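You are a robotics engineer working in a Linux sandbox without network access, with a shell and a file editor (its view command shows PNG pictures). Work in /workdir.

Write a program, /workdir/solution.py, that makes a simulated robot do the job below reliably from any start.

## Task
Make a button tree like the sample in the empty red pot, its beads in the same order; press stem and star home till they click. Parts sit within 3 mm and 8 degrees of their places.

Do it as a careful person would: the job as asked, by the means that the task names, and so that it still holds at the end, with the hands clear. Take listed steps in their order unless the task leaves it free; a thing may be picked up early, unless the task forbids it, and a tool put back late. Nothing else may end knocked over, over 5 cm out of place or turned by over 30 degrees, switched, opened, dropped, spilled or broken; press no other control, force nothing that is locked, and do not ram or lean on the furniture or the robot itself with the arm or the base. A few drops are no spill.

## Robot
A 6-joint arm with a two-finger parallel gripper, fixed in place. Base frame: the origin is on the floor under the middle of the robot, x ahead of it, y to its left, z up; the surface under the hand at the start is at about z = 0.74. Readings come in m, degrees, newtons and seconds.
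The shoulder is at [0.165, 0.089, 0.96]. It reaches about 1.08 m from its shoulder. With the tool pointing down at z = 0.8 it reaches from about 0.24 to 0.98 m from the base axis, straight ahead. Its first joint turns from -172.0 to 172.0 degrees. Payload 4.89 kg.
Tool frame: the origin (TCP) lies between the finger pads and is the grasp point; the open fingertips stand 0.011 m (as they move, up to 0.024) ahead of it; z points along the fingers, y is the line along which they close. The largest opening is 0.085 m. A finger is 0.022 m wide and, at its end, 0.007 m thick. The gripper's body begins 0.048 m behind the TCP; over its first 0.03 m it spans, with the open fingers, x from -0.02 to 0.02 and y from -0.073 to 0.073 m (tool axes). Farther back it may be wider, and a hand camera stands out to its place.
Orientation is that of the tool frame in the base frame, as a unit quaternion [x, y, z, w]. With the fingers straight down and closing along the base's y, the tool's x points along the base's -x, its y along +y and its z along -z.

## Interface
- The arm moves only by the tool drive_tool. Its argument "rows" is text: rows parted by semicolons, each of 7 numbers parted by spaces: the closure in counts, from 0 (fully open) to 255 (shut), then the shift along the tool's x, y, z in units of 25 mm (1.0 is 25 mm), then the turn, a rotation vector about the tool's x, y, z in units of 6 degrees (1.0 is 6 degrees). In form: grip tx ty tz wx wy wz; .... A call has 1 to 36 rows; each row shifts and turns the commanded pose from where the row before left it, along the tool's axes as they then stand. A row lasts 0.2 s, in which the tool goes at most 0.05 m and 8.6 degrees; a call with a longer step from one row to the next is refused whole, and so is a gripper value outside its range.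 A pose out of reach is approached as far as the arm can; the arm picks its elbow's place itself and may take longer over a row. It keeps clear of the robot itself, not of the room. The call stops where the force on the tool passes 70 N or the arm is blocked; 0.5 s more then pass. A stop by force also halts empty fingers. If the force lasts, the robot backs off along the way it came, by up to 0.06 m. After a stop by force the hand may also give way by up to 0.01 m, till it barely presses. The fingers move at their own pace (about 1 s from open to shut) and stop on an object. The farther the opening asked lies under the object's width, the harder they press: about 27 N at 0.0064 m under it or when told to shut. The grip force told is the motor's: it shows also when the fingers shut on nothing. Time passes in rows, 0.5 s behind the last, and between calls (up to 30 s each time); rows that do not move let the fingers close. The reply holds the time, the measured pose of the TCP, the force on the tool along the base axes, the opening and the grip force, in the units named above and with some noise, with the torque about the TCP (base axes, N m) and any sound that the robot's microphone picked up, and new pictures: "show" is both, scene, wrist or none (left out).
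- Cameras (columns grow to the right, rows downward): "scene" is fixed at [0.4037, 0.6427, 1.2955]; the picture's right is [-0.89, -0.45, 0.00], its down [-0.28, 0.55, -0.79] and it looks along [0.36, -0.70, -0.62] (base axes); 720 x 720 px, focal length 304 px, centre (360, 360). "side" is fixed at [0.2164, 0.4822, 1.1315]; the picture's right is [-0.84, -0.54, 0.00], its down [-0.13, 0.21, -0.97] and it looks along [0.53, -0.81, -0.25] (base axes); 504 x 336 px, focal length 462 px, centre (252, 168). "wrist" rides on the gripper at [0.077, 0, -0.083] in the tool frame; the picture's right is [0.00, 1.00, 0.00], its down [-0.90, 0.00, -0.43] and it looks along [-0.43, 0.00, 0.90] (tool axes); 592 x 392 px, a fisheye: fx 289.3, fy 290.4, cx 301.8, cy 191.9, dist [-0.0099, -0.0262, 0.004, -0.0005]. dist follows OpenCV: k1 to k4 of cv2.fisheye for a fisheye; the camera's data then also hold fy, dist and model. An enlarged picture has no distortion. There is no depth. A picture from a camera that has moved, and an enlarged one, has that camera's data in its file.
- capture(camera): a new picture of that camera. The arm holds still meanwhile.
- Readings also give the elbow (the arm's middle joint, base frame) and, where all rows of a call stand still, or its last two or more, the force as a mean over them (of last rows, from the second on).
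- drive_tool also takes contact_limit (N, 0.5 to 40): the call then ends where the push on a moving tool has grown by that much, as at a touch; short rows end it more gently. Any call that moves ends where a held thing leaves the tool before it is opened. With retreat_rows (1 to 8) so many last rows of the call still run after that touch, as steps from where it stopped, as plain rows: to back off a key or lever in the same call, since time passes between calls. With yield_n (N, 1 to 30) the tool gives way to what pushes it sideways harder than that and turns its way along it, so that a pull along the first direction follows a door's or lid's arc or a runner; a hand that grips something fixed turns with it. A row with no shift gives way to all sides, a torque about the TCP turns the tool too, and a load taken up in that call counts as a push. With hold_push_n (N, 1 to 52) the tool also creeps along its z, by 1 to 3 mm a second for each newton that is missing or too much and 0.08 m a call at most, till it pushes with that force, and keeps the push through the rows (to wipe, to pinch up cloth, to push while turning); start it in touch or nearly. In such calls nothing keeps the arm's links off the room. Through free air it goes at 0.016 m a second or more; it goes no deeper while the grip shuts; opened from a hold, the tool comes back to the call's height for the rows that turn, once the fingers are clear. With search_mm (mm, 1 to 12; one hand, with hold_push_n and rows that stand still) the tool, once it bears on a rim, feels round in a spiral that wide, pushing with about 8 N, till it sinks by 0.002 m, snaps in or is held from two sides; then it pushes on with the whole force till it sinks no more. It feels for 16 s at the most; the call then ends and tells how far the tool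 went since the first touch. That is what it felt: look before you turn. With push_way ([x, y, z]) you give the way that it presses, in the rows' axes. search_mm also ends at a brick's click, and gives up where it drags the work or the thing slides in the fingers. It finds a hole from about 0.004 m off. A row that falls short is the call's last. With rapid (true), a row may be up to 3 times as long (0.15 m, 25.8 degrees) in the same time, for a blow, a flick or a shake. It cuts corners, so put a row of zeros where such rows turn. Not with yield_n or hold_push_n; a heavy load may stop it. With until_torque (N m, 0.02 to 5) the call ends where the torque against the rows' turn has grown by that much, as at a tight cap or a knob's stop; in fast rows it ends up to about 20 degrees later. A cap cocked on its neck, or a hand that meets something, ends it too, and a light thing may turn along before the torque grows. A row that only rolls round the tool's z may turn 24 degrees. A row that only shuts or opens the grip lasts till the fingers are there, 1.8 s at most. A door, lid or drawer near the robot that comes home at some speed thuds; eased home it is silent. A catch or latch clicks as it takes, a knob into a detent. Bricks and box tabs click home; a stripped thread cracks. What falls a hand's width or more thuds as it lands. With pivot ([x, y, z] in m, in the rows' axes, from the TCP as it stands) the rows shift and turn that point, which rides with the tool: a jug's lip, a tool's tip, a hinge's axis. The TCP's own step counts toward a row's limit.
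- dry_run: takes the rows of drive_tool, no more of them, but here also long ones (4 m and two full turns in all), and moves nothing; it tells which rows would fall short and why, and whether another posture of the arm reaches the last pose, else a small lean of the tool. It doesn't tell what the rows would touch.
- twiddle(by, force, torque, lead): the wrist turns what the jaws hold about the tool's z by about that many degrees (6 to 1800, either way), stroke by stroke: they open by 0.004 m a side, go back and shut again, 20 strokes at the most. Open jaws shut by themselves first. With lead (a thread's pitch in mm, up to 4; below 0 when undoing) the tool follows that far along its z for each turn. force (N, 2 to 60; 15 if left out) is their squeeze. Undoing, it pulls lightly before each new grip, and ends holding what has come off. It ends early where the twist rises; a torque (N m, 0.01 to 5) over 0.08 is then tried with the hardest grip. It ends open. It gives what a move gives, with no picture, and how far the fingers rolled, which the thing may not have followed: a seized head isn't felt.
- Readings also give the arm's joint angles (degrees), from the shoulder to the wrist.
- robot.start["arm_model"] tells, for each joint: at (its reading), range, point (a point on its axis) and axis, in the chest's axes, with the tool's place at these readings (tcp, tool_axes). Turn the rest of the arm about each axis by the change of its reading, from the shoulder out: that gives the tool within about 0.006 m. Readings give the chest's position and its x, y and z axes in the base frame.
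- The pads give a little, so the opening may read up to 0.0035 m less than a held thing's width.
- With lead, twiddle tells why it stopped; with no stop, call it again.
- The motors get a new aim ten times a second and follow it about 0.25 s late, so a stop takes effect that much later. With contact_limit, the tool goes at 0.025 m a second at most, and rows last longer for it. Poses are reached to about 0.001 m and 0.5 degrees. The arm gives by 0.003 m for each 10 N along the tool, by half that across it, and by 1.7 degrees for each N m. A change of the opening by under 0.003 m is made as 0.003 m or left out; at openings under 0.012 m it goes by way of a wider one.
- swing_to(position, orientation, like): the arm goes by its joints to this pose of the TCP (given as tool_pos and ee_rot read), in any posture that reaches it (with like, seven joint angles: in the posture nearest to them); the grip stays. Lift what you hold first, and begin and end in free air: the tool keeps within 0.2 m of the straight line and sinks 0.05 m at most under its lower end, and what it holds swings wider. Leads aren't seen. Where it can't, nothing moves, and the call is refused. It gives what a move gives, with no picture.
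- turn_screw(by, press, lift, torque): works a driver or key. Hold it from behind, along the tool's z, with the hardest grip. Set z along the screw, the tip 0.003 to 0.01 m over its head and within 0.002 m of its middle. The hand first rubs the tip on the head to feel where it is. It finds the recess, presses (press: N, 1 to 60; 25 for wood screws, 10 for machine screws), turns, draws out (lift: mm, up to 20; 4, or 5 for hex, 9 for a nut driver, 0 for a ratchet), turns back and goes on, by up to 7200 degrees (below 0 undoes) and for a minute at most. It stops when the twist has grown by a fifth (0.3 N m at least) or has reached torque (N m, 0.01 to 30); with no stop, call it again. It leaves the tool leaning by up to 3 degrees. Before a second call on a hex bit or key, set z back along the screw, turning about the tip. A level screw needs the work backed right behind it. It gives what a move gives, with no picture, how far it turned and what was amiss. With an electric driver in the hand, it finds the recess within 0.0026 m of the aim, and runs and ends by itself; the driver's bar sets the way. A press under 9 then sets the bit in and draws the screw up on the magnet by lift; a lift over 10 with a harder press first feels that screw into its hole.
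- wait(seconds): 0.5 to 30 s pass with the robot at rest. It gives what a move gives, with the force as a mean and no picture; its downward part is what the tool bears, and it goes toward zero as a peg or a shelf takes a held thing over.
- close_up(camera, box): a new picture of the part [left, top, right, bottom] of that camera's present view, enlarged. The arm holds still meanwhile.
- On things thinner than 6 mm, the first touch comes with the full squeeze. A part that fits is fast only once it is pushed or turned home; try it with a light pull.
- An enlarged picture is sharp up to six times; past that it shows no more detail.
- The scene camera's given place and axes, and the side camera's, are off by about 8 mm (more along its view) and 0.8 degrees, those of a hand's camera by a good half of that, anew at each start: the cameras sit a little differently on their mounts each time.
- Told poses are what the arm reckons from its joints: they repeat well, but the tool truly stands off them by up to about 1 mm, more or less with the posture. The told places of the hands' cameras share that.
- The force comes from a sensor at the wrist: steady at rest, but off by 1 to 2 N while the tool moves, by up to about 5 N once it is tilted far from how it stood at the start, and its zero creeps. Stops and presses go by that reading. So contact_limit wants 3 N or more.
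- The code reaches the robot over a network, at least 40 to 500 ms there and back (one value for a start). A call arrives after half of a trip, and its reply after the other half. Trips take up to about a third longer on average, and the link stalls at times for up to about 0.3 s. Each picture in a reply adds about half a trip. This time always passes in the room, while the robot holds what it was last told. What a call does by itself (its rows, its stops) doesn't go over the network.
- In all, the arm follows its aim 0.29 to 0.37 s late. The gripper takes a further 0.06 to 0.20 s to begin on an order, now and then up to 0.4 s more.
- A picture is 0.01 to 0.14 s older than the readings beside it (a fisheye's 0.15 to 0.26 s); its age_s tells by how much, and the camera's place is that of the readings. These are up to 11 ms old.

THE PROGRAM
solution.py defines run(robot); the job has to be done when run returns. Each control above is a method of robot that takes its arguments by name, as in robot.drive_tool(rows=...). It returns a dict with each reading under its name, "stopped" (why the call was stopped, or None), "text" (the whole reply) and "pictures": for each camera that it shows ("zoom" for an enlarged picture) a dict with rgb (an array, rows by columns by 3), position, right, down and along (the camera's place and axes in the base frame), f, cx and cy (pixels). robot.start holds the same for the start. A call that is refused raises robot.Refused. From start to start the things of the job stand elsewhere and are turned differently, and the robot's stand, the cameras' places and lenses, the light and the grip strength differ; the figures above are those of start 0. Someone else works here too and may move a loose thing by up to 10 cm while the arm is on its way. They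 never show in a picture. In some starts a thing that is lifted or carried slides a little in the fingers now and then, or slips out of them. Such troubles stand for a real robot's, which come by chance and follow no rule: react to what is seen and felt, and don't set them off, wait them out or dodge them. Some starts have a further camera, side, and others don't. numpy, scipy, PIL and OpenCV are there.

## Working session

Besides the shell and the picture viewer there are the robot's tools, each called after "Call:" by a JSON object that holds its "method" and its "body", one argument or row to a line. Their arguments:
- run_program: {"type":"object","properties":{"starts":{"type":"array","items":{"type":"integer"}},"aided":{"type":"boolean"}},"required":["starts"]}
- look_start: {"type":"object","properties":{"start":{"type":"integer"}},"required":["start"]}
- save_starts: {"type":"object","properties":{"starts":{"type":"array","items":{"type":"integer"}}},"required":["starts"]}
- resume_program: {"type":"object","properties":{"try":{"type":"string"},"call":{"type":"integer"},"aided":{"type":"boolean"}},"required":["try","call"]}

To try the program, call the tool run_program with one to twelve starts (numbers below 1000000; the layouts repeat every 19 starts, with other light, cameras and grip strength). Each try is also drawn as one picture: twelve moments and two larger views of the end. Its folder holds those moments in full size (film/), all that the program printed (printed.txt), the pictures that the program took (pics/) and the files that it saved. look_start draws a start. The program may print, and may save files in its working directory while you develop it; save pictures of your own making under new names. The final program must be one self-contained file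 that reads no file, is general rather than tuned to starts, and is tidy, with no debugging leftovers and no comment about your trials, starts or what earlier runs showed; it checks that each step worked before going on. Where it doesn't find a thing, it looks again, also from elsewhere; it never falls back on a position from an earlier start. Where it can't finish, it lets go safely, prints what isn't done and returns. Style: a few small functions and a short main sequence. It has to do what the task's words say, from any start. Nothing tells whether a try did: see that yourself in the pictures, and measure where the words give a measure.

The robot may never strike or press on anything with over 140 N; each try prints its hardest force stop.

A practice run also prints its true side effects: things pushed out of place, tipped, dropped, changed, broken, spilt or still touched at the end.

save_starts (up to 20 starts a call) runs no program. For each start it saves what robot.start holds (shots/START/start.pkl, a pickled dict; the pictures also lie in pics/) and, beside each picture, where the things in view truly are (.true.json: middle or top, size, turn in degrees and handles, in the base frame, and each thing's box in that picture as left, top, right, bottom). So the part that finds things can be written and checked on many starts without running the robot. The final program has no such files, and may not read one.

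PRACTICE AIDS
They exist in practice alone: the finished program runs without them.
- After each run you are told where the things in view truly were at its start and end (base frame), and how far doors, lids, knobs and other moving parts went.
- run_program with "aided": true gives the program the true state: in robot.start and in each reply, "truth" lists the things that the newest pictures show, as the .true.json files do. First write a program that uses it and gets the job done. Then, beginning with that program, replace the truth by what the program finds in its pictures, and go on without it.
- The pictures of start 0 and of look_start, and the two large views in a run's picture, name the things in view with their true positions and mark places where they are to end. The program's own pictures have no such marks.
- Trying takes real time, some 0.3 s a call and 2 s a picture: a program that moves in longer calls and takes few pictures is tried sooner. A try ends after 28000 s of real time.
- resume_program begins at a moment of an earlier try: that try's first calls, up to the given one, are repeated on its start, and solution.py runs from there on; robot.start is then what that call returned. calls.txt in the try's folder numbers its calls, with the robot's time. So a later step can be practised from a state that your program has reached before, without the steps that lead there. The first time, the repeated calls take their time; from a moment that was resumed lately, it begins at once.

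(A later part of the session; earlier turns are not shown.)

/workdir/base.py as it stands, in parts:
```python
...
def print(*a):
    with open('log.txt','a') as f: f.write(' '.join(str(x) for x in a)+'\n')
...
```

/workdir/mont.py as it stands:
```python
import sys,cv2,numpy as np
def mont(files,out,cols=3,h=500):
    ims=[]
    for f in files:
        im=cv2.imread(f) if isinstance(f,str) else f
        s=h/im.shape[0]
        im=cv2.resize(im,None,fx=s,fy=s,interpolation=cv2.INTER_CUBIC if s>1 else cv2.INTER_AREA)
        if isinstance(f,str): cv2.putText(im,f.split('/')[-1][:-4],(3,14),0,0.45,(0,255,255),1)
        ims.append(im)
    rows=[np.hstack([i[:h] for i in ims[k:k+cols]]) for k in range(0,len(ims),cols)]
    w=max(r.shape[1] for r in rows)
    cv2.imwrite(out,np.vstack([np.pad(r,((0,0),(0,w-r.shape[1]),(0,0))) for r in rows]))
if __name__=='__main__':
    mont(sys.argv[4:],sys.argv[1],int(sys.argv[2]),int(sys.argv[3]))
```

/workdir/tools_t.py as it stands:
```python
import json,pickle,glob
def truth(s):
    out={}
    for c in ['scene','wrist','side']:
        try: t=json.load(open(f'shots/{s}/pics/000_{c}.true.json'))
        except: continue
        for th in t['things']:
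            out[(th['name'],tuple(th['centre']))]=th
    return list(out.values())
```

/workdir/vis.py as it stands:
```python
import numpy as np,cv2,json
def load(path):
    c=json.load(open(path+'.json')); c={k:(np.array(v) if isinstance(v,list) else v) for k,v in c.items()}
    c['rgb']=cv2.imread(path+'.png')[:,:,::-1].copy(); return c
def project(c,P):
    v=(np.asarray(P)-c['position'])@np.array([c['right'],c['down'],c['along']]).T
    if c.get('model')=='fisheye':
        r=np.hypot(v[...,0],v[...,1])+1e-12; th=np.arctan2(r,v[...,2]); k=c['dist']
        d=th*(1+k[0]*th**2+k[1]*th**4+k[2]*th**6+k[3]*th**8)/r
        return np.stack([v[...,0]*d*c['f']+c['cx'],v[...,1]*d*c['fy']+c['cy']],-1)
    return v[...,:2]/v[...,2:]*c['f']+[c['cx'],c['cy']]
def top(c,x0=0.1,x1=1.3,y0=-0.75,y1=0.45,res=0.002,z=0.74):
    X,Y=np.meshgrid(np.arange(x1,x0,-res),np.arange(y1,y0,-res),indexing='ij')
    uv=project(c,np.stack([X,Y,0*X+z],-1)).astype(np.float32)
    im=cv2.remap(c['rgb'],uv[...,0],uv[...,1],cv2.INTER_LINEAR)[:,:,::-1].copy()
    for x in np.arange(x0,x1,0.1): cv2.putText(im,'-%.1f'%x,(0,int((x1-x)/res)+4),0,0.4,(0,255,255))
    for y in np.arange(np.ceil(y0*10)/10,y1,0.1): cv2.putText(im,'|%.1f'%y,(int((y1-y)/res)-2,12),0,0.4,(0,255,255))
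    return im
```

View /workdir/v/a.png

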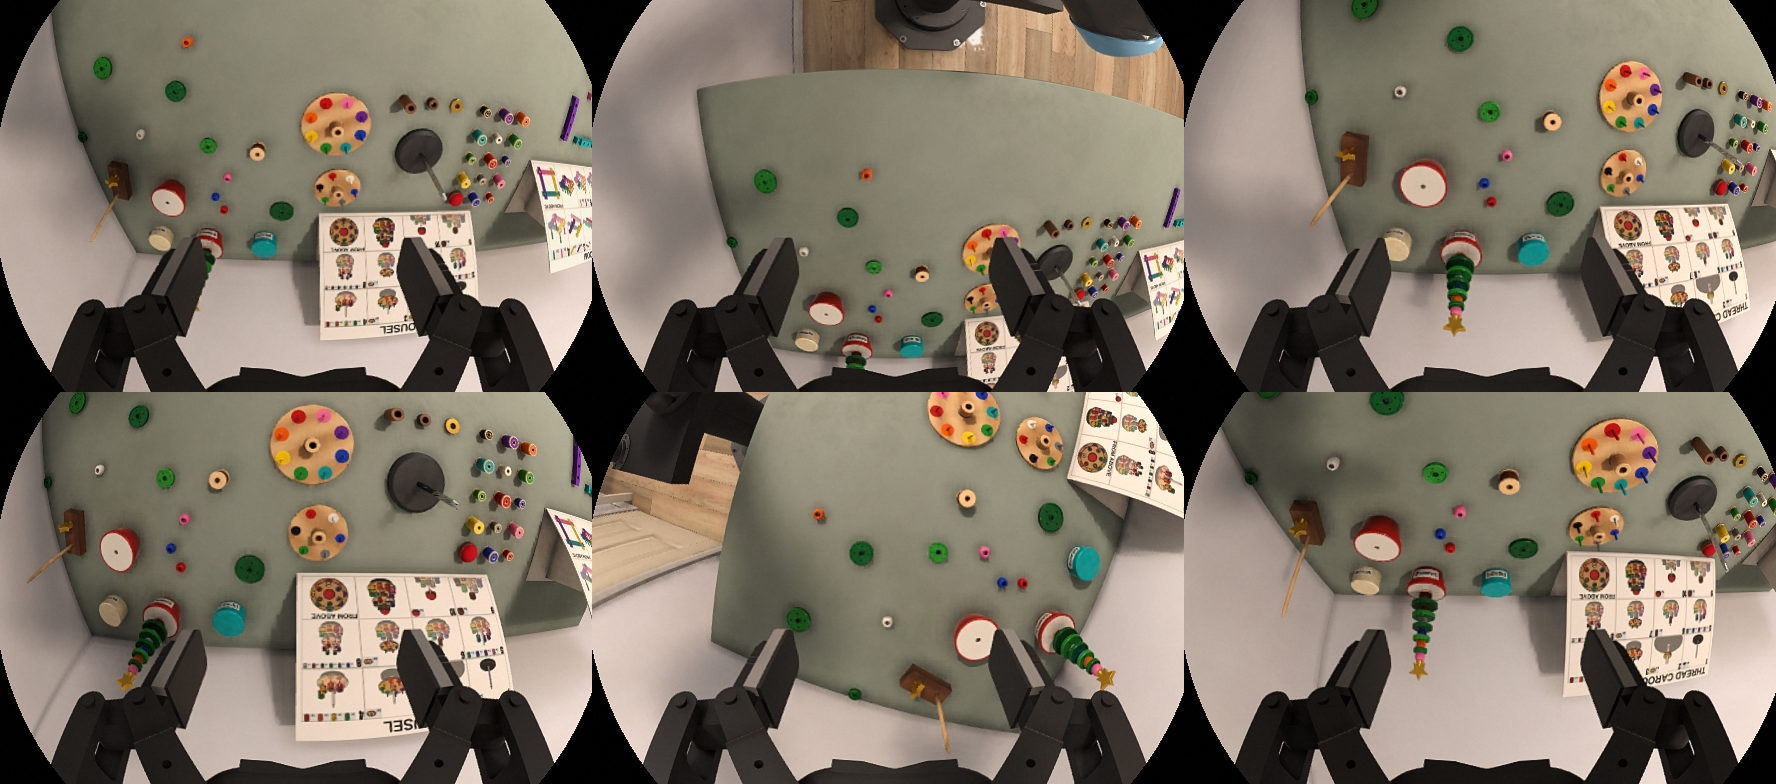

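View /workdir/v/b.png

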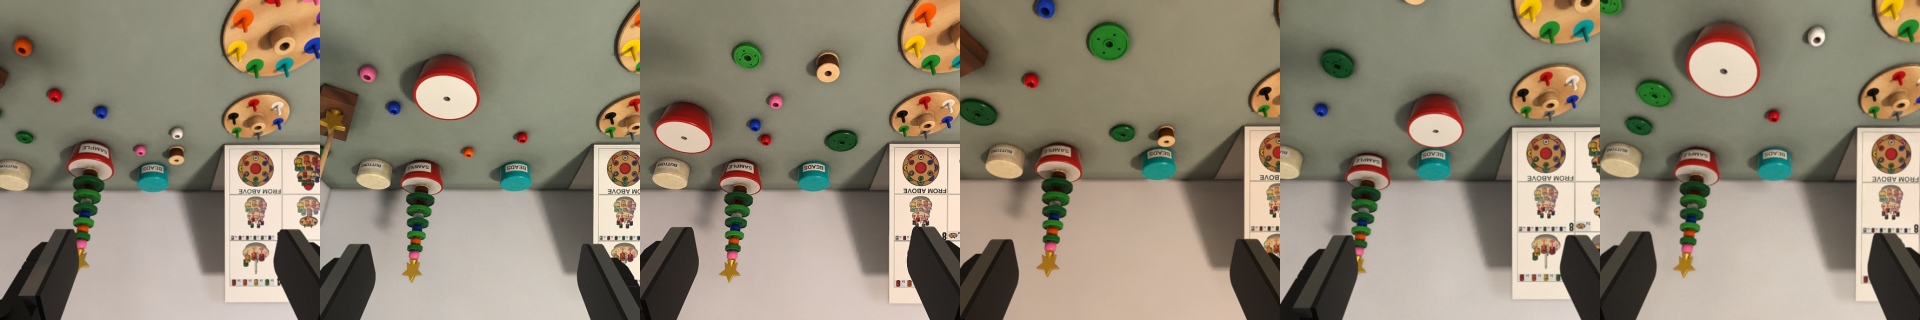

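```bash
cd /workdir; cat > feas.py <<'E'
import numpy as np,pickle
from tools_t import truth
from vis import *
from scipy.spatial.transform import Rotation as Rot
def orient(yaw,tilt):
    a=np.stack(np.broadcast_arrays(yaw,180-np.asarray(tilt,float)),-1)
    return Rot.from_euler('ZY',a.reshape(-1,2),degrees=True).as_matrix().reshape(a.shape[:-1]+(3,3))
S=np.array([0.06,0,0.96])
def arm(p,R):
    z=R[...,2]; W=p-0.242*z; rel=W-S
    phi=np.arctan2(rel[...,1],rel[...,0])-np.arcsin(0.134/np.hypot(rel[...,0],rel[...,1]))
    n=np.stack([-np.sin(phi),np.cos(phi),0*phi],-1)
    a=np.cross(z,n); a/=np.linalg.norm(a,axis=-1,keepdims=True)
    J5=W-0.1*a; J4=J5-0.127*n
    L=np.linalg.norm(J4-S,axis=-1)
    return W,J5,J4,n,L
if __name__=='__main__':
    W,J5,J4,n,L=arm(np.array([0.8314,-0.2642,1.0243]),orient(-20,0)); print('blocked',J4,n,L)
    for s in range(19):
        st=pickle.load(open(f'shots/{s}/start.pkl','rb'))
        # table offset from the wrist picture
        c=st['pictures']['scene']; ys=np.arange(-0.3,-0.75,-0.002); 
        prof=[]
        for x in np.arange(0.4,0.6,0.01):
            uv=project(c,np.stack([0*ys+x,ys,0*ys+0.74],-1)).astype(int); prof.append(c['rgb'][uv[:,1].clip(0,719),uv[:,0].clip(0,719)].astype(float))
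        prof=np.median(prof,0); g=np.diff(prof[:,0]); e=ys[np.argmax(np.convolve(g,np.ones(5),'same'))]
        wall=round((e+0.005)/0.05)*0.05-0.01
        out=[]
        for t in truth(s):
            if not any(k in t['name'] for k in('bead','button','reel','tree st')): continue
            P=np.array(t['centre']); P[2]=t['foot_top_z'][1]-0.008 if 'stem' not in t['name'] else 0.893
            Y,T=np.meshgrid(np.arange(-180,180,5.),np.arange(0,50,1.)); R=orient(Y,T)
            p=P-0.022*R[...,2]; W,J5,J4,n,L=arm(p,R)
            clear=np.minimum((J4-0.02*n)[...,1]-0.045,W[...,1]-0.06)-wall
            ok=(L<0.808)&(clear>0.012)
            if not ok.any(): out.append((t['name'],'NONE')); continue
            i=np.argmin(np.where(ok,T+0.001*abs(Y),999)); 
            if T.flat[i]>0: out.append((t['name'][:9],int(T.flat[i]),int(Y.flat[i])))
        print(s,round(e,3),round(wall,3),out)
E
python3 feas.py
```

```text
blocked [ 0.68307025 -0.32844395  1.2663    ] [ 0.47508451  0.87994017 -0.        ] 0.7680570647199207
0 -0.582 -0.61 []
1 -0.486 -0.51 [('medium tr', 15, -60)]
2 -0.51 -0.51 [('smallest ', 26, -70), ('tree stem', 14, -85), ('tree star', 10, -65)]
3 -0.542 -0.56 []
4 -0.396 -0.41 [('smallest ', 19, -85)]
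5 -0.566 -0.56 [('barrel be', 11, -70), ('smallest ', 2, -45)]
6 -0.552 -0.56 []
7 -0.52 -0.51 [('tree stem', 5, -60)]
8 -0.4 -0.41 [('small tre', 17, -75), ('smallest ', 2, -25)]
9 -0.552 -0.56 [('barrel be', 3, 0), ('tree stem', 6, -55), ('tree star', 4, -50)]
10 -0.492 -0.51 [('smallest ', 17, -25)]
11 -0.386 -0.41 []
12 -0.5 -0.51 [('medium tr', 3, -55)]
13 -0.464 -0.46 [('largest t', 20, -65), ('barrel be', 12, -65)]
14 -0.524 -0.51 []
15 -0.42 -0.41 [('tree stem', 23, -70), ('tree star', 17, -70)]
16 -0.574 -0.56 [('medium tr', 16, -70), ('tree stem', 7, -70), ('tree star', 7, -70)]
17 -0.436 -0.46 [('largest t', 20, -65)]
18 -0.678 -0.66 [('trunk ree', 2, 0), ('medium tr', 8, 0), ('small tre', 7, -5)]
```

```bash
cd /workdir; mkdir -p src; cat > src/fit.py <<'E'
import numpy as np, cv2
from scipy import ndimage
from scipy.spatial.transform import Rotation as Rot
MM=1e-3
UP=np.array([0.,0,1])
def unit(v): return v/(np.linalg.norm(v,axis=-1,keepdims=True)+1e-12)
def project(c,P):
    v=(np.asarray(P)-c['position'])@np.array([c['right'],c['down'],c['along']]).T
    if c.get('model')=='fisheye':
        r=np.hypot(v[...,0],v[...,1])+1e-12; th=np.arctan2(r,v[...,2]); k=c['dist']
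        d=th*(1+k[0]*th**2+k[1]*th**4+k[2]*th**6+k[3]*th**8)/r
        return np.stack([v[...,0]*d*c['f']+c['cx'],v[...,1]*d*c['fy']+c['cy']],-1)
    return v[...,:2]/v[...,2:]*c['f']+[c['cx'],c['cy']]
def sample(image,uv):
    flat=np.asarray(uv,np.float32).reshape(-1,uv.shape[-2],2)
    out=cv2.remap(image,flat,None,cv2.INTER_LINEAR)
    return out.reshape(uv.shape[:-1]+image.shape[2:])
def edge_field(rgb):
    im=cv2.GaussianBlur(np.log(rgb.astype(np.float32)+20),(0,0),1.2)
    gy,gx=np.gradient(im,axis=(0,1))
    j=((gx+1j*gy)**2).mean(-1); mag=np.sqrt(abs(j)); n=np.exp(0.5j*np.angle(j))
    v,u=np.indices(mag.shape); uv=np.stack([u,v],-1); step=np.stack([n.real,n.imag],-1)
    peak=(mag>=sample(mag,uv+step))&(mag>sample(mag,uv-step))
    floor=max(0.006,4*np.percentile(mag,30))
    w=peak*mag**4/(mag**4+floor**4)*n**2
    return np.stack([w.real,w.imag],-1).astype(np.float32)
class Shape:
    def __init__(s,profile,plate=None,half=0):
        s.profile=np.array(profile,float)*MM; s.plate=None if plate is None else np.array(plate)*MM; s.half=half*MM
        pr=s.profile; d=unit(np.diff(pr,axis=0))
        pts,tan=[],[]
        for i in range(1,len(pr)-1):
            if d[i-1]@d[i]<0.9 and pr[i,0]>0:
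                a=np.linspace(0,2*np.pi,int(30+pr[i,0]/0.0005),endpoint=False)
                pts.append(np.stack([pr[i,0]*np.cos(a),pr[i,0]*np.sin(a),pr[i,1]+0*a],-1)); tan.append(np.stack([-np.sin(a),np.cos(a),0*a],-1))
        side=[]
        for i in range(len(d)):
            n=int(np.clip(np.linalg.norm(pr[i+1]-pr[i])/0.0006,1,60))
            if d[i,1]>0.2: side+=[[*(pr[i]+(pr[i+1]-pr[i])*(k+.5)/n),d[i,1],-d[i,0]] for k in range(n)]
        s.side=np.array(side)
        s.masks=[s.raster(pr)]
        if plate is not None:
            for a,b in zip(s.plate,np.roll(s.plate,1,0)):
                t=np.linspace(0.1,0.9,9)[:,None]; q=a+(b-a)*t
                for y in(-s.half,s.half):
                    pts.append(np.insert(q,1,y,1)); tan.append(np.tile(unit(np.insert(b-a,1,0)),(9,1)))
                pts.append(np.insert(a,1,0)+(2*t-1)*[0,s.half,0]); tan.append(np.tile([0,1.,0],(9,1)))
            s.masks.append(s.raster(s.plate))
        s.points,s.tangents=np.vstack(pts),np.vstack(tan)
    @staticmethod
    def raster(poly):
        m=np.zeros((2001,1001),np.uint8); cv2.fillPoly(m,[np.round(poly/1e-4+[500,1000]).astype(np.int32)],1)
        return cv2.erode(m,np.ones((5,5),np.uint8))>0
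    def inside(s,q):
        def at(m,a): return m[np.clip(q[...,2]/1e-4+1000.5,0,2000).astype(int),np.clip(a/1e-4+500.5,0,1000).astype(int)]
        r=at(s.masks[0],np.maximum(np.hypot(q[...,0],q[...,1]),4e-4))
        if s.plate is not None: r|=at(s.masks[1],q[...,0])&(abs(q[...,1])<s.half-2e-4)
        return r
    def edges(s,eye):
        r,z,nr,nz=s.side.T; rho=np.hypot(*eye[:2])
        c=(r-nz*(eye[2]-z)/nr)/rho; ok=abs(c)<1
        pts,tan=[s.points],[s.tangents]
        for sg in(-1,1):
            a=np.arctan2(eye[1],eye[0])+sg*np.arccos(c[ok]); u=np.stack([np.cos(a),np.sin(a),0*a],-1)
            p=u*r[ok,None]+UP*z[ok,None]; pts.append(p); tan.append(unit(np.cross(u*nr[ok,None]+UP*nz[ok,None],eye-p)))
        pts,tan=np.vstack(pts),np.vstack(tan)
        ray=pts[:,None]+unit(eye-pts)[:,None]*np.geomspace(4e-4,0.09,60)[:,None]
        seen=~s.inside(ray).any(1)
        return pts[seen],tan[seen]
def fit(pic,shape,p,R,freedom,hidden=None,seed=0):
    if 'edges' not in pic: pic['edges']=edge_field(pic['rgb'])
    rng=np.random.default_rng(seed); B=np.array(freedom,float); k=len(B)
    def moved(c):
        d=c@B; return p+d[...,:3],Rot.from_rotvec(d[...,3:]).as_matrix()@R
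    best=np.zeros(k); cov=np.eye(k); H,W=pic['rgb'].shape[:2]
    for blur,n,rounds in((7,1500,2),(3.5,400,3),(1.8,250,3),(1.2,150,3)):
        field=cv2.GaussianBlur(pic['edges'],(0,0),blur)*blur*2.5
        q,Q=moved(best); pts,tan=shape.edges((pic['position']-q)@Q)
        uv=project(pic,q+pts@Q.T); ok=(uv>3).all(1)&(uv<[W-3,H-3]).all(1)
        if hidden is not None: ok&=~hidden(q+pts@Q.T)
        if ok.sum()<20: return p,R,0.
        pts,tan,uv=pts[ok],tan[ok],uv[ok]
        t=unit(project(pic,q+(pts+1e-4*tan)@Q.T)-uv); w=-np.stack([t[:,0]**2-t[:,1]**2,2*t[:,0]*t[:,1]],-1)
        for _ in range(rounds):
            c=rng.multivariate_normal(best,cov,n); c[0]=best
            qs,Qs=moved(c)
            match=(sample(field,project(pic,qs[:,None]+pts@Qs.transpose(0,2,1)))*w).sum(-1).mean(-1)
            order=np.argsort(0.004*(c**2).sum(1)-match)[:max(12,n//40)]
            best=c[order[0]]; d=c[order]-best; cov=1.5*d.T@d/len(d)+1e-6*np.eye(k)
    return (*moved(best),float(match[order[0]]))
def draw(pic,shape,p,R,scale=1,hidden=None,im=None):
    if im is None: im=cv2.resize(pic['rgb'][:,:,::-1],None,fx=scale,fy=scale,interpolation=cv2.INTER_CUBIC)
    pts,_=shape.edges((pic['position']-p)@R); P=p+pts@R.T
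    if hidden is not None: P=P[~hidden(P)]
    for u,v in (project(pic,P)+0.5)*scale-0.5:
        if abs(u)<5000 and abs(v)<5000: cv2.circle(im,(int(u*16),int(v*16)),14,(255,255,0),-1,cv2.LINE_AA,4)
    return im
def shifts(*v): return [[*a,0,0,0] for a in v]
def turns(*v): return [[0,0,0,*a] for a in v]
E
cat > src/shapes.py <<'E'
from fit import *
def bore(h,r=4.6,c=0.8): return [(r+c,h),(r,h-c),(r,c-h),(r+c,-h)]
def button(d):
    r=d/2
    return Shape([(4.6,-3.7),(5.4,-4.5),(r-0.8,-4.5),(r,-3.7),(r,3.7),(r-0.8,4.5),(r-3,4.5),(r-3,3),(7.2,3),(7.2,4.5),(5.4,4.5),(4.6,3.7),(4.6,-3.7),(5.4,-4.5)])
BEAD=Shape([(4.6,-7.2),(5.4,-8)]+[(9.5-2.2*(z/8)**2,z) for z in np.linspace(-8,8,9)]+[(5.4,8),(4.6,7.2),(4.6,-7.2),(5.4,-8)])
REEL=Shape([(4.6,-12.2),(5.4,-13),(15,-13),(15,-10.5),(13.5,-10.5),(13.5,10.5),(15,10.5),(15,13),(5.4,13),(4.6,12.2),(4.6,-12.2),(5.4,-13)])
STEM=Shape([(0,-93),(3,-93),(4,-91.5),(4,81),(3.1,82.5),(3.1,91.5),(2,93),(0,93)])
POT=Shape([(0,-23),(35,-23),(42,13),(44.5,13),(44.5,23),(41,23),(41,22),(5.2,22),(4.2,21),(4.2,-1),(0,-1)])
E
cat > t1.py <<'E'
import sys; sys.path.insert(0,'src')
from shapes import *
from vis import load
from mont import mont
import time
d='runs/005_start4/pics/'
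I=np.eye(3); ims=[]
for n,sh,p in [('017',REEL,[0.795,-0.175,0.753]),('036',button(58),[0.4,-0.123,0.7445]),('055',BEAD,[0.846,0.096,0.748]),('023',REEL,[0.795,-0.175,0.998]),('042',button(58),[0.4,-0.123,1.003]),('061',BEAD,[0.846,0.096,1.002])]:
    pic=load(d+n+'_zoom'); t=time.time()
    q,Q,sc=fit(pic,sh,np.array(p),I,shifts(*(I*0.005))+turns(*(I[:2]*0.02)))
    print(n,((q-p)*1e3).round(2),Q[:,2].round(3),round(sc,3),time.time()-t)
    ims.append(draw(pic,sh,q,Q))
mont(ims,'v/a.png',3,592)
E
python3 t1.py
```

```text
017 [-6.27 -6.08  6.21] [-0.009  0.008  1.   ] 0.504 0.22226428985595703
036 [-7.56 -5.71  7.1 ] [ 0.005 -0.006  1.   ] 0.507 0.28058409690856934
055 [-0.61 -7.77  1.15] [ 0.011 -0.008  1.   ] 0.516 0.13385605812072754
023 [-5.12 -6.51  4.45] [ 0.039 -0.012  0.999] 0.455 0.17734694480895996
042 [-7.16 -6.2   6.62] [ 0.006 -0.008  1.   ] 0.485 0.27939605712890625
061 [ 0.28 -7.33  1.7 ] [0.002 0.012 1.   ] 0.372 0.13437747955322266
```

View /workdir/v/a.png

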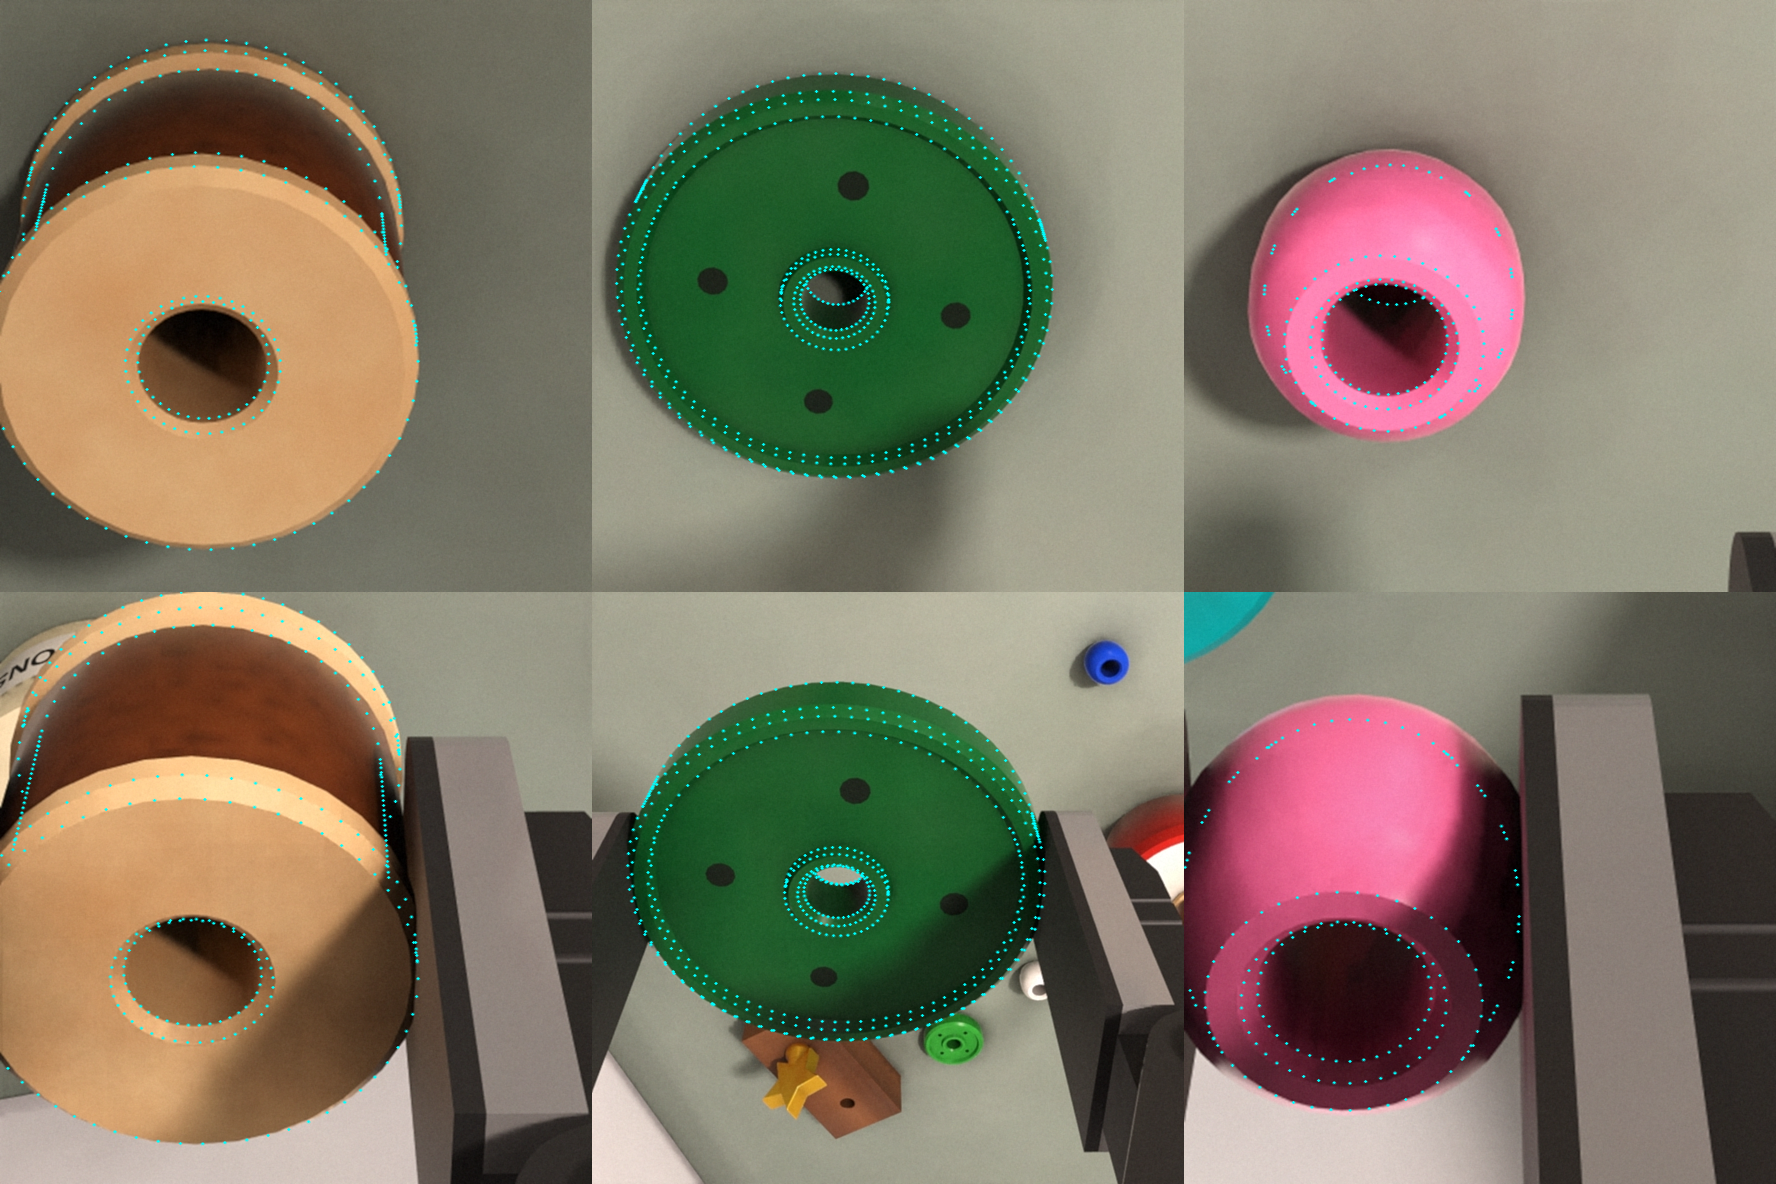

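```bash
cd /workdir && ls && cat base.py && cat src/fit.py && cat src/shapes.py && cat t1.py
```

```text
base.py
e1.py
e2.py
e3.py
e3s.py
e4.py
feas.py
mont.py
pics
runs
shots
solution.py
src
start0
t1.py
tools_t.py
v
vis.py
import numpy as np, cv2, pickle, time
from scipy.spatial.transform import Rotation as Rot
np.set_printoptions(precision=4,suppress=True,linewidth=150)
_log=[]
def print(*a):
    with open('log.txt','a') as f: f.write(' '.join(str(x) for x in a)+'\n')
def ori(yaw,tilt=0.0):
    """yaw: heading of the tool's -x; tilt: fingers lean toward that heading."""
    return (Rot.from_euler('z',yaw,degrees=True)*Rot.from_euler('y',180-tilt,degrees=True)).as_matrix()
class Arm:
    def __init__(s,robot):
        s.robot=robot; s.r=robot.start; s.grip=0; s.truth={}
        s.note(robot.start); s.cp,s.cR=s.p,s.R
    def note(s,r):
        if 'truth' in r: s.truth=r['truth']
        if 'tool_pos' in r:
            s.r=r; s.p=np.array(r['tool_pos']); s.R=Rot.from_quat(r['ee_rot']).as_matrix()
        return r
    def rows(s,p,R,step=0.04,turn=7.5):
        d=p-s.cp; w=Rot.from_matrix(s.cR.T@R).as_rotvec()
        n=int(max(1,np.ceil(np.linalg.norm(d)/step),np.ceil(np.degrees(np.linalg.norm(w))/turn)))
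        out=[]
        for i in range(n):
            Ri=s.cR@Rot.from_rotvec(w*i/n).as_matrix()
            out.append([s.grip,*(Ri.T@d/n/0.025),*(np.degrees(w)/n/6)])
        return out
    def drive(s,rows,**k):
        t='; '.join('%d '%r[0]+' '.join('%.4f'%v for v in r[1:]) for r in rows)
        return s.note(s.robot.drive_tool(rows=t,**k))
    def go(s,p,R=None,step=0.04,still=1,**k):
        p=np.array(p,float); R=s.cR if R is None else R
        r=s.drive(s.rows(p,R,step)+[[s.grip,0,0,0,0,0,0]]*still,**k)
        s.cp,s.cR=(s.p,s.R) if r['stopped'] else (p,R)
        if r['stopped'] or 'heard' in r: print('go',p,'err mm',((s.p-p)*1e3).round(1),s.info())
        return r
    def info(s):
        r=s.r
        extra={k:v for k,v in r.items() if k not in ('mean force','text','time_s','tool_pos','ee_rot','wrist_force','wrist_torque','finger_gap','grip_force','joint angles','elbow','chest position','chest axes','pictures','truth','arm_model',"joints allow a turn about the tool's z of") and v is not None}
        return 't%.1f F%s T%s gap %.4f gf %.1f %s'%(r['time_s'],r['wrist_force'],r['wrist_torque'],r['finger_gap'],r['grip_force'],extra)
    def set_grip(s,g):
        s.grip=g; r=s.drive([[g,0,0,0,0,0,0]]); return r
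    def zoom(s,P,half,cam='wrist'):
        c=s.robot.start['pictures'][cam]
        if cam=='wrist':
            pos=s.p+s.R@np.array([.077,0,-.083]); A=np.array([[0,1,0],[-.9025,0,-.4308],[-.4308,0,.9025]])@s.R.T
            v=A@(np.array(P)-pos); th=np.arctan2(np.hypot(v[0],v[1]),v[2]); uv=v[:2]/np.hypot(v[0],v[1])*th*c['f']+[c['cx'],c['cy']]
        else:
            v=np.array([c['right'],c['down'],c['along']])@(np.array(P)-c['position']); uv=v[:2]/v[2]*c['f']+[c['cx'],c['cy']]
        h=half/np.linalg.norm(v)*c['f']; H,W=c['rgb'].shape[:2]
        box=[int(max(0,uv[0]-h)),int(max(0,uv[1]-h)),int(min(W,uv[0]+h)),int(min(H,uv[1]+h))]
        return s.robot.close_up(camera=cam,box=box)
def thing(r,name):
    return [t for t in r['truth'] if t['name']==name]
def counts(gap): return int(round(255*(1-gap/0.085)))
import numpy as np, cv2
from scipy import ndimage
from scipy.spatial.transform import Rotation as Rot
MM=1e-3
UP=np.array([0.,0,1])
def unit(v): return v/(np.linalg.norm(v,axis=-1,keepdims=True)+1e-12)
def project(c,P):
    v=(np.asarray(P)-c['position'])@np.array([c['right'],c['down'],c['along']]).T
    if c.get('model')=='fisheye':
        r=np.hypot(v[...,0],v[...,1])+1e-12; th=np.arctan2(r,v[...,2]); k=c['dist']
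        d=th*(1+k[0]*th**2+k[1]*th**4+k[2]*th**6+k[3]*th**8)/r
        return np.stack([v[...,0]*d*c['f']+c['cx'],v[...,1]*d*c['fy']+c['cy']],-1)
    return v[...,:2]/v[...,2:]*c['f']+[c['cx'],c['cy']]
def sample(image,uv):
    flat=np.asarray(uv,np.float32).reshape(-1,uv.shape[-2],2)
    out=cv2.remap(image,flat,None,cv2.INTER_LINEAR)
    return out.reshape(uv.shape[:-1]+image.shape[2:])
def edge_field(rgb):
    im=cv2.GaussianBlur(np.log(rgb.astype(np.float32)+20),(0,0),1.2)
    gy,gx=np.gradient(im,axis=(0,1))
    j=((gx+1j*gy)**2).mean(-1); mag=np.sqrt(abs(j)); n=np.exp(0.5j*np.angle(j))
    v,u=np.indices(mag.shape); uv=np.stack([u,v],-1); step=np.stack([n.real,n.imag],-1)
    peak=(mag>=sample(mag,uv+step))&(mag>sample(mag,uv-step))
    floor=max(0.006,4*np.percentile(mag,30))
    w=peak*mag**4/(mag**4+floor**4)*n**2
    return np.stack([w.real,w.imag],-1).astype(np.float32)
class Shape:
    def __init__(s,profile,plate=None,half=0):
        s.profile=np.array(profile,float)*MM; s.plate=None if plate is None else np.array(plate)*MM; s.half=half*MM
        pr=s.profile; d=unit(np.diff(pr,axis=0))
        pts,tan=[],[]
        for i in range(1,len(pr)-1):
            if d[i-1]@d[i]<0.9 and pr[i,0]>0:
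                a=np.linspace(0,2*np.pi,int(30+pr[i,0]/0.0005),endpoint=False)
                pts.append(np.stack([pr[i,0]*np.cos(a),pr[i,0]*np.sin(a),pr[i,1]+0*a],-1)); tan.append(np.stack([-np.sin(a),np.cos(a),0*a],-1))
        side=[]
        for i in range(len(d)):
            n=int(np.clip(np.linalg.norm(pr[i+1]-pr[i])/0.0006,1,60))
            if d[i,1]>0.2: side+=[[*(pr[i]+(pr[i+1]-pr[i])*(k+.5)/n),d[i,1],-d[i,0]] for k in range(n)]
        s.side=np.array(side)
        s.masks=[s.raster(pr)]
        if plate is not None:
            for a,b in zip(s.plate,np.roll(s.plate,1,0)):
                t=np.linspace(0.1,0.9,9)[:,None]; q=a+(b-a)*t
                for y in(-s.half,s.half):
                    pts.append(np.insert(q,1,y,1)); tan.append(np.tile(unit(np.insert(b-a,1,0)),(9,1)))
                pts.append(np.insert(a,1,0)+(2*t-1)*[0,s.half,0]); tan.append(np.tile([0,1.,0],(9,1)))
            s.masks.append(s.raster(s.plate))
        s.points,s.tangents=np.vstack(pts),np.vstack(tan)
    @staticmethod
    def raster(poly):
        m=np.zeros((2001,1001),np.uint8); cv2.fillPoly(m,[np.round(poly/1e-4+[500,1000]).astype(np.int32)],1)
        return cv2.erode(m,np.ones((5,5),np.uint8))>0
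    def inside(s,q):
        def at(m,a): return m[np.clip(q[...,2]/1e-4+1000.5,0,2000).astype(int),np.clip(a/1e-4+500.5,0,1000).astype(int)]
        r=at(s.masks[0],np.maximum(np.hypot(q[...,0],q[...,1]),4e-4))
        if s.plate is not None: r|=at(s.masks[1],q[...,0])&(abs(q[...,1])<s.half-2e-4)
        return r
    def edges(s,eye):
        r,z,nr,nz=s.side.T; rho=np.hypot(*eye[:2])
        c=(r-nz*(eye[2]-z)/nr)/rho; ok=abs(c)<1
        pts,tan=[s.points],[s.tangents]
        for sg in(-1,1):
            a=np.arctan2(eye[1],eye[0])+sg*np.arccos(c[ok]); u=np.stack([np.cos(a),np.sin(a),0*a],-1)
            p=u*r[ok,None]+UP*z[ok,None]; pts.append(p); tan.append(unit(np.cross(u*nr[ok,None]+UP*nz[ok,None],eye-p)))
        pts,tan=np.vstack(pts),np.vstack(tan)
        ray=pts[:,None]+unit(eye-pts)[:,None]*np.geomspace(4e-4,0.09,60)[:,None]
        seen=~s.inside(ray).any(1)
        return pts[seen],tan[seen]
def fit(pic,shape,p,R,freedom,hidden=None,seed=0):
    if 'edges' not in pic: pic['edges']=edge_field(pic['rgb'])
    rng=np.random.default_rng(seed); B=np.array(freedom,float); k=len(B)
    def moved(c):
        d=c@B; return p+d[...,:3],Rot.from_rotvec(d[...,3:]).as_matrix()@R
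    best=np.zeros(k); cov=np.eye(k); H,W=pic['rgb'].shape[:2]
    for blur,n,rounds in((7,1500,2),(3.5,400,3),(1.8,250,3),(1.2,150,3)):
        field=cv2.GaussianBlur(pic['edges'],(0,0),blur)*blur*2.5
        q,Q=moved(best); pts,tan=shape.edges((pic['position']-q)@Q)
        uv=project(pic,q+pts@Q.T); ok=(uv>3).all(1)&(uv<[W-3,H-3]).all(1)
        if hidden is not None: ok&=~hidden(q+pts@Q.T)
        if ok.sum()<20: return p,R,0.
        pts,tan,uv=pts[ok],tan[ok],uv[ok]
        t=unit(project(pic,q+(pts+1e-4*tan)@Q.T)-uv); w=-np.stack([t[:,0]**2-t[:,1]**2,2*t[:,0]*t[:,1]],-1)
        for _ in range(rounds):
            c=rng.multivariate_normal(best,cov,n); c[0]=best
            qs,Qs=moved(c)
            match=(sample(field,project(pic,qs[:,None]+pts@Qs.transpose(0,2,1)))*w).sum(-1).mean(-1)
            order=np.argsort(0.004*(c**2).sum(1)-match)[:max(12,n//40)]
            best=c[order[0]]; d=c[order]-best; cov=1.5*d.T@d/len(d)+1e-6*np.eye(k)
    return (*moved(best),float(match[order[0]]))
def draw(pic,shape,p,R,scale=1,hidden=None,im=None):
    if im is None: im=cv2.resize(pic['rgb'][:,:,::-1],None,fx=scale,fy=scale,interpolation=cv2.INTER_CUBIC)
    pts,_=shape.edges((pic['position']-p)@R); P=p+pts@R.T
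    if hidden is not None: P=P[~hidden(P)]
    for u,v in (project(pic,P)+0.5)*scale-0.5:
        if abs(u)<5000 and abs(v)<5000: cv2.circle(im,(int(u*16),int(v*16)),14,(255,255,0),-1,cv2.LINE_AA,4)
    return im
def shifts(*v): return [[*a,0,0,0] for a in v]
def turns(*v): return [[0,0,0,*a] for a in v]
from fit import *
def bore(h,r=4.6,c=0.8): return [(r+c,h),(r,h-c),(r,c-h),(r+c,-h)]
def button(d):
    r=d/2
    return Shape([(4.6,-3.7),(5.4,-4.5),(r-0.8,-4.5),(r,-3.7),(r,3.7),(r-0.8,4.5),(r-3,4.5),(r-3,3),(7.2,3),(7.2,4.5),(5.4,4.5),(4.6,3.7),(4.6,-3.7),(5.4,-4.5)])
BEAD=Shape([(4.6,-7.2),(5.4,-8)]+[(9.5-2.2*(z/8)**2,z) for z in np.linspace(-8,8,9)]+[(5.4,8),(4.6,7.2),(4.6,-7.2),(5.4,-8)])
REEL=Shape([(4.6,-12.2),(5.4,-13),(15,-13),(15,-10.5),(13.5,-10.5),(13.5,10.5),(15,10.5),(15,13),(5.4,13),(4.6,12.2),(4.6,-12.2),(5.4,-13)])
STEM=Shape([(0,-93),(3,-93),(4,-91.5),(4,81),(3.1,82.5),(3.1,91.5),(2,93),(0,93)])
POT=Shape([(0,-23),(35,-23),(42,13),(44.5,13),(44.5,23),(41,23),(41,22),(5.2,22),(4.2,21),(4.2,-1),(0,-1)])
import sys; sys.path.insert(0,'src')
from shapes import *
from vis import load
from mont import mont
import time
d='runs/005_start4/pics/'
I=np.eye(3); ims=[]
for n,sh,p in [('017',REEL,[0.795,-0.175,0.753]),('036',button(58),[0.4,-0.123,0.7445]),('055',BEAD,[0.846,0.096,0.748]),('023',REEL,[0.795,-0.175,0.998]),('042',button(58),[0.4,-0.123,1.003]),('061',BEAD,[0.846,0.096,1.002])]:
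    pic=load(d+n+'_zoom'); t=time.time()
    q,Q,sc=fit(pic,sh,np.array(p),I,shifts(*(I*0.005))+turns(*(I[:2]*0.02)))
    print(n,((q-p)*1e3).round(2),Q[:,2].round(3),round(sc,3),time.time()-t)
    ims.append(draw(pic,sh,q,Q))
mont(ims,'v/a.png',3,592)
```

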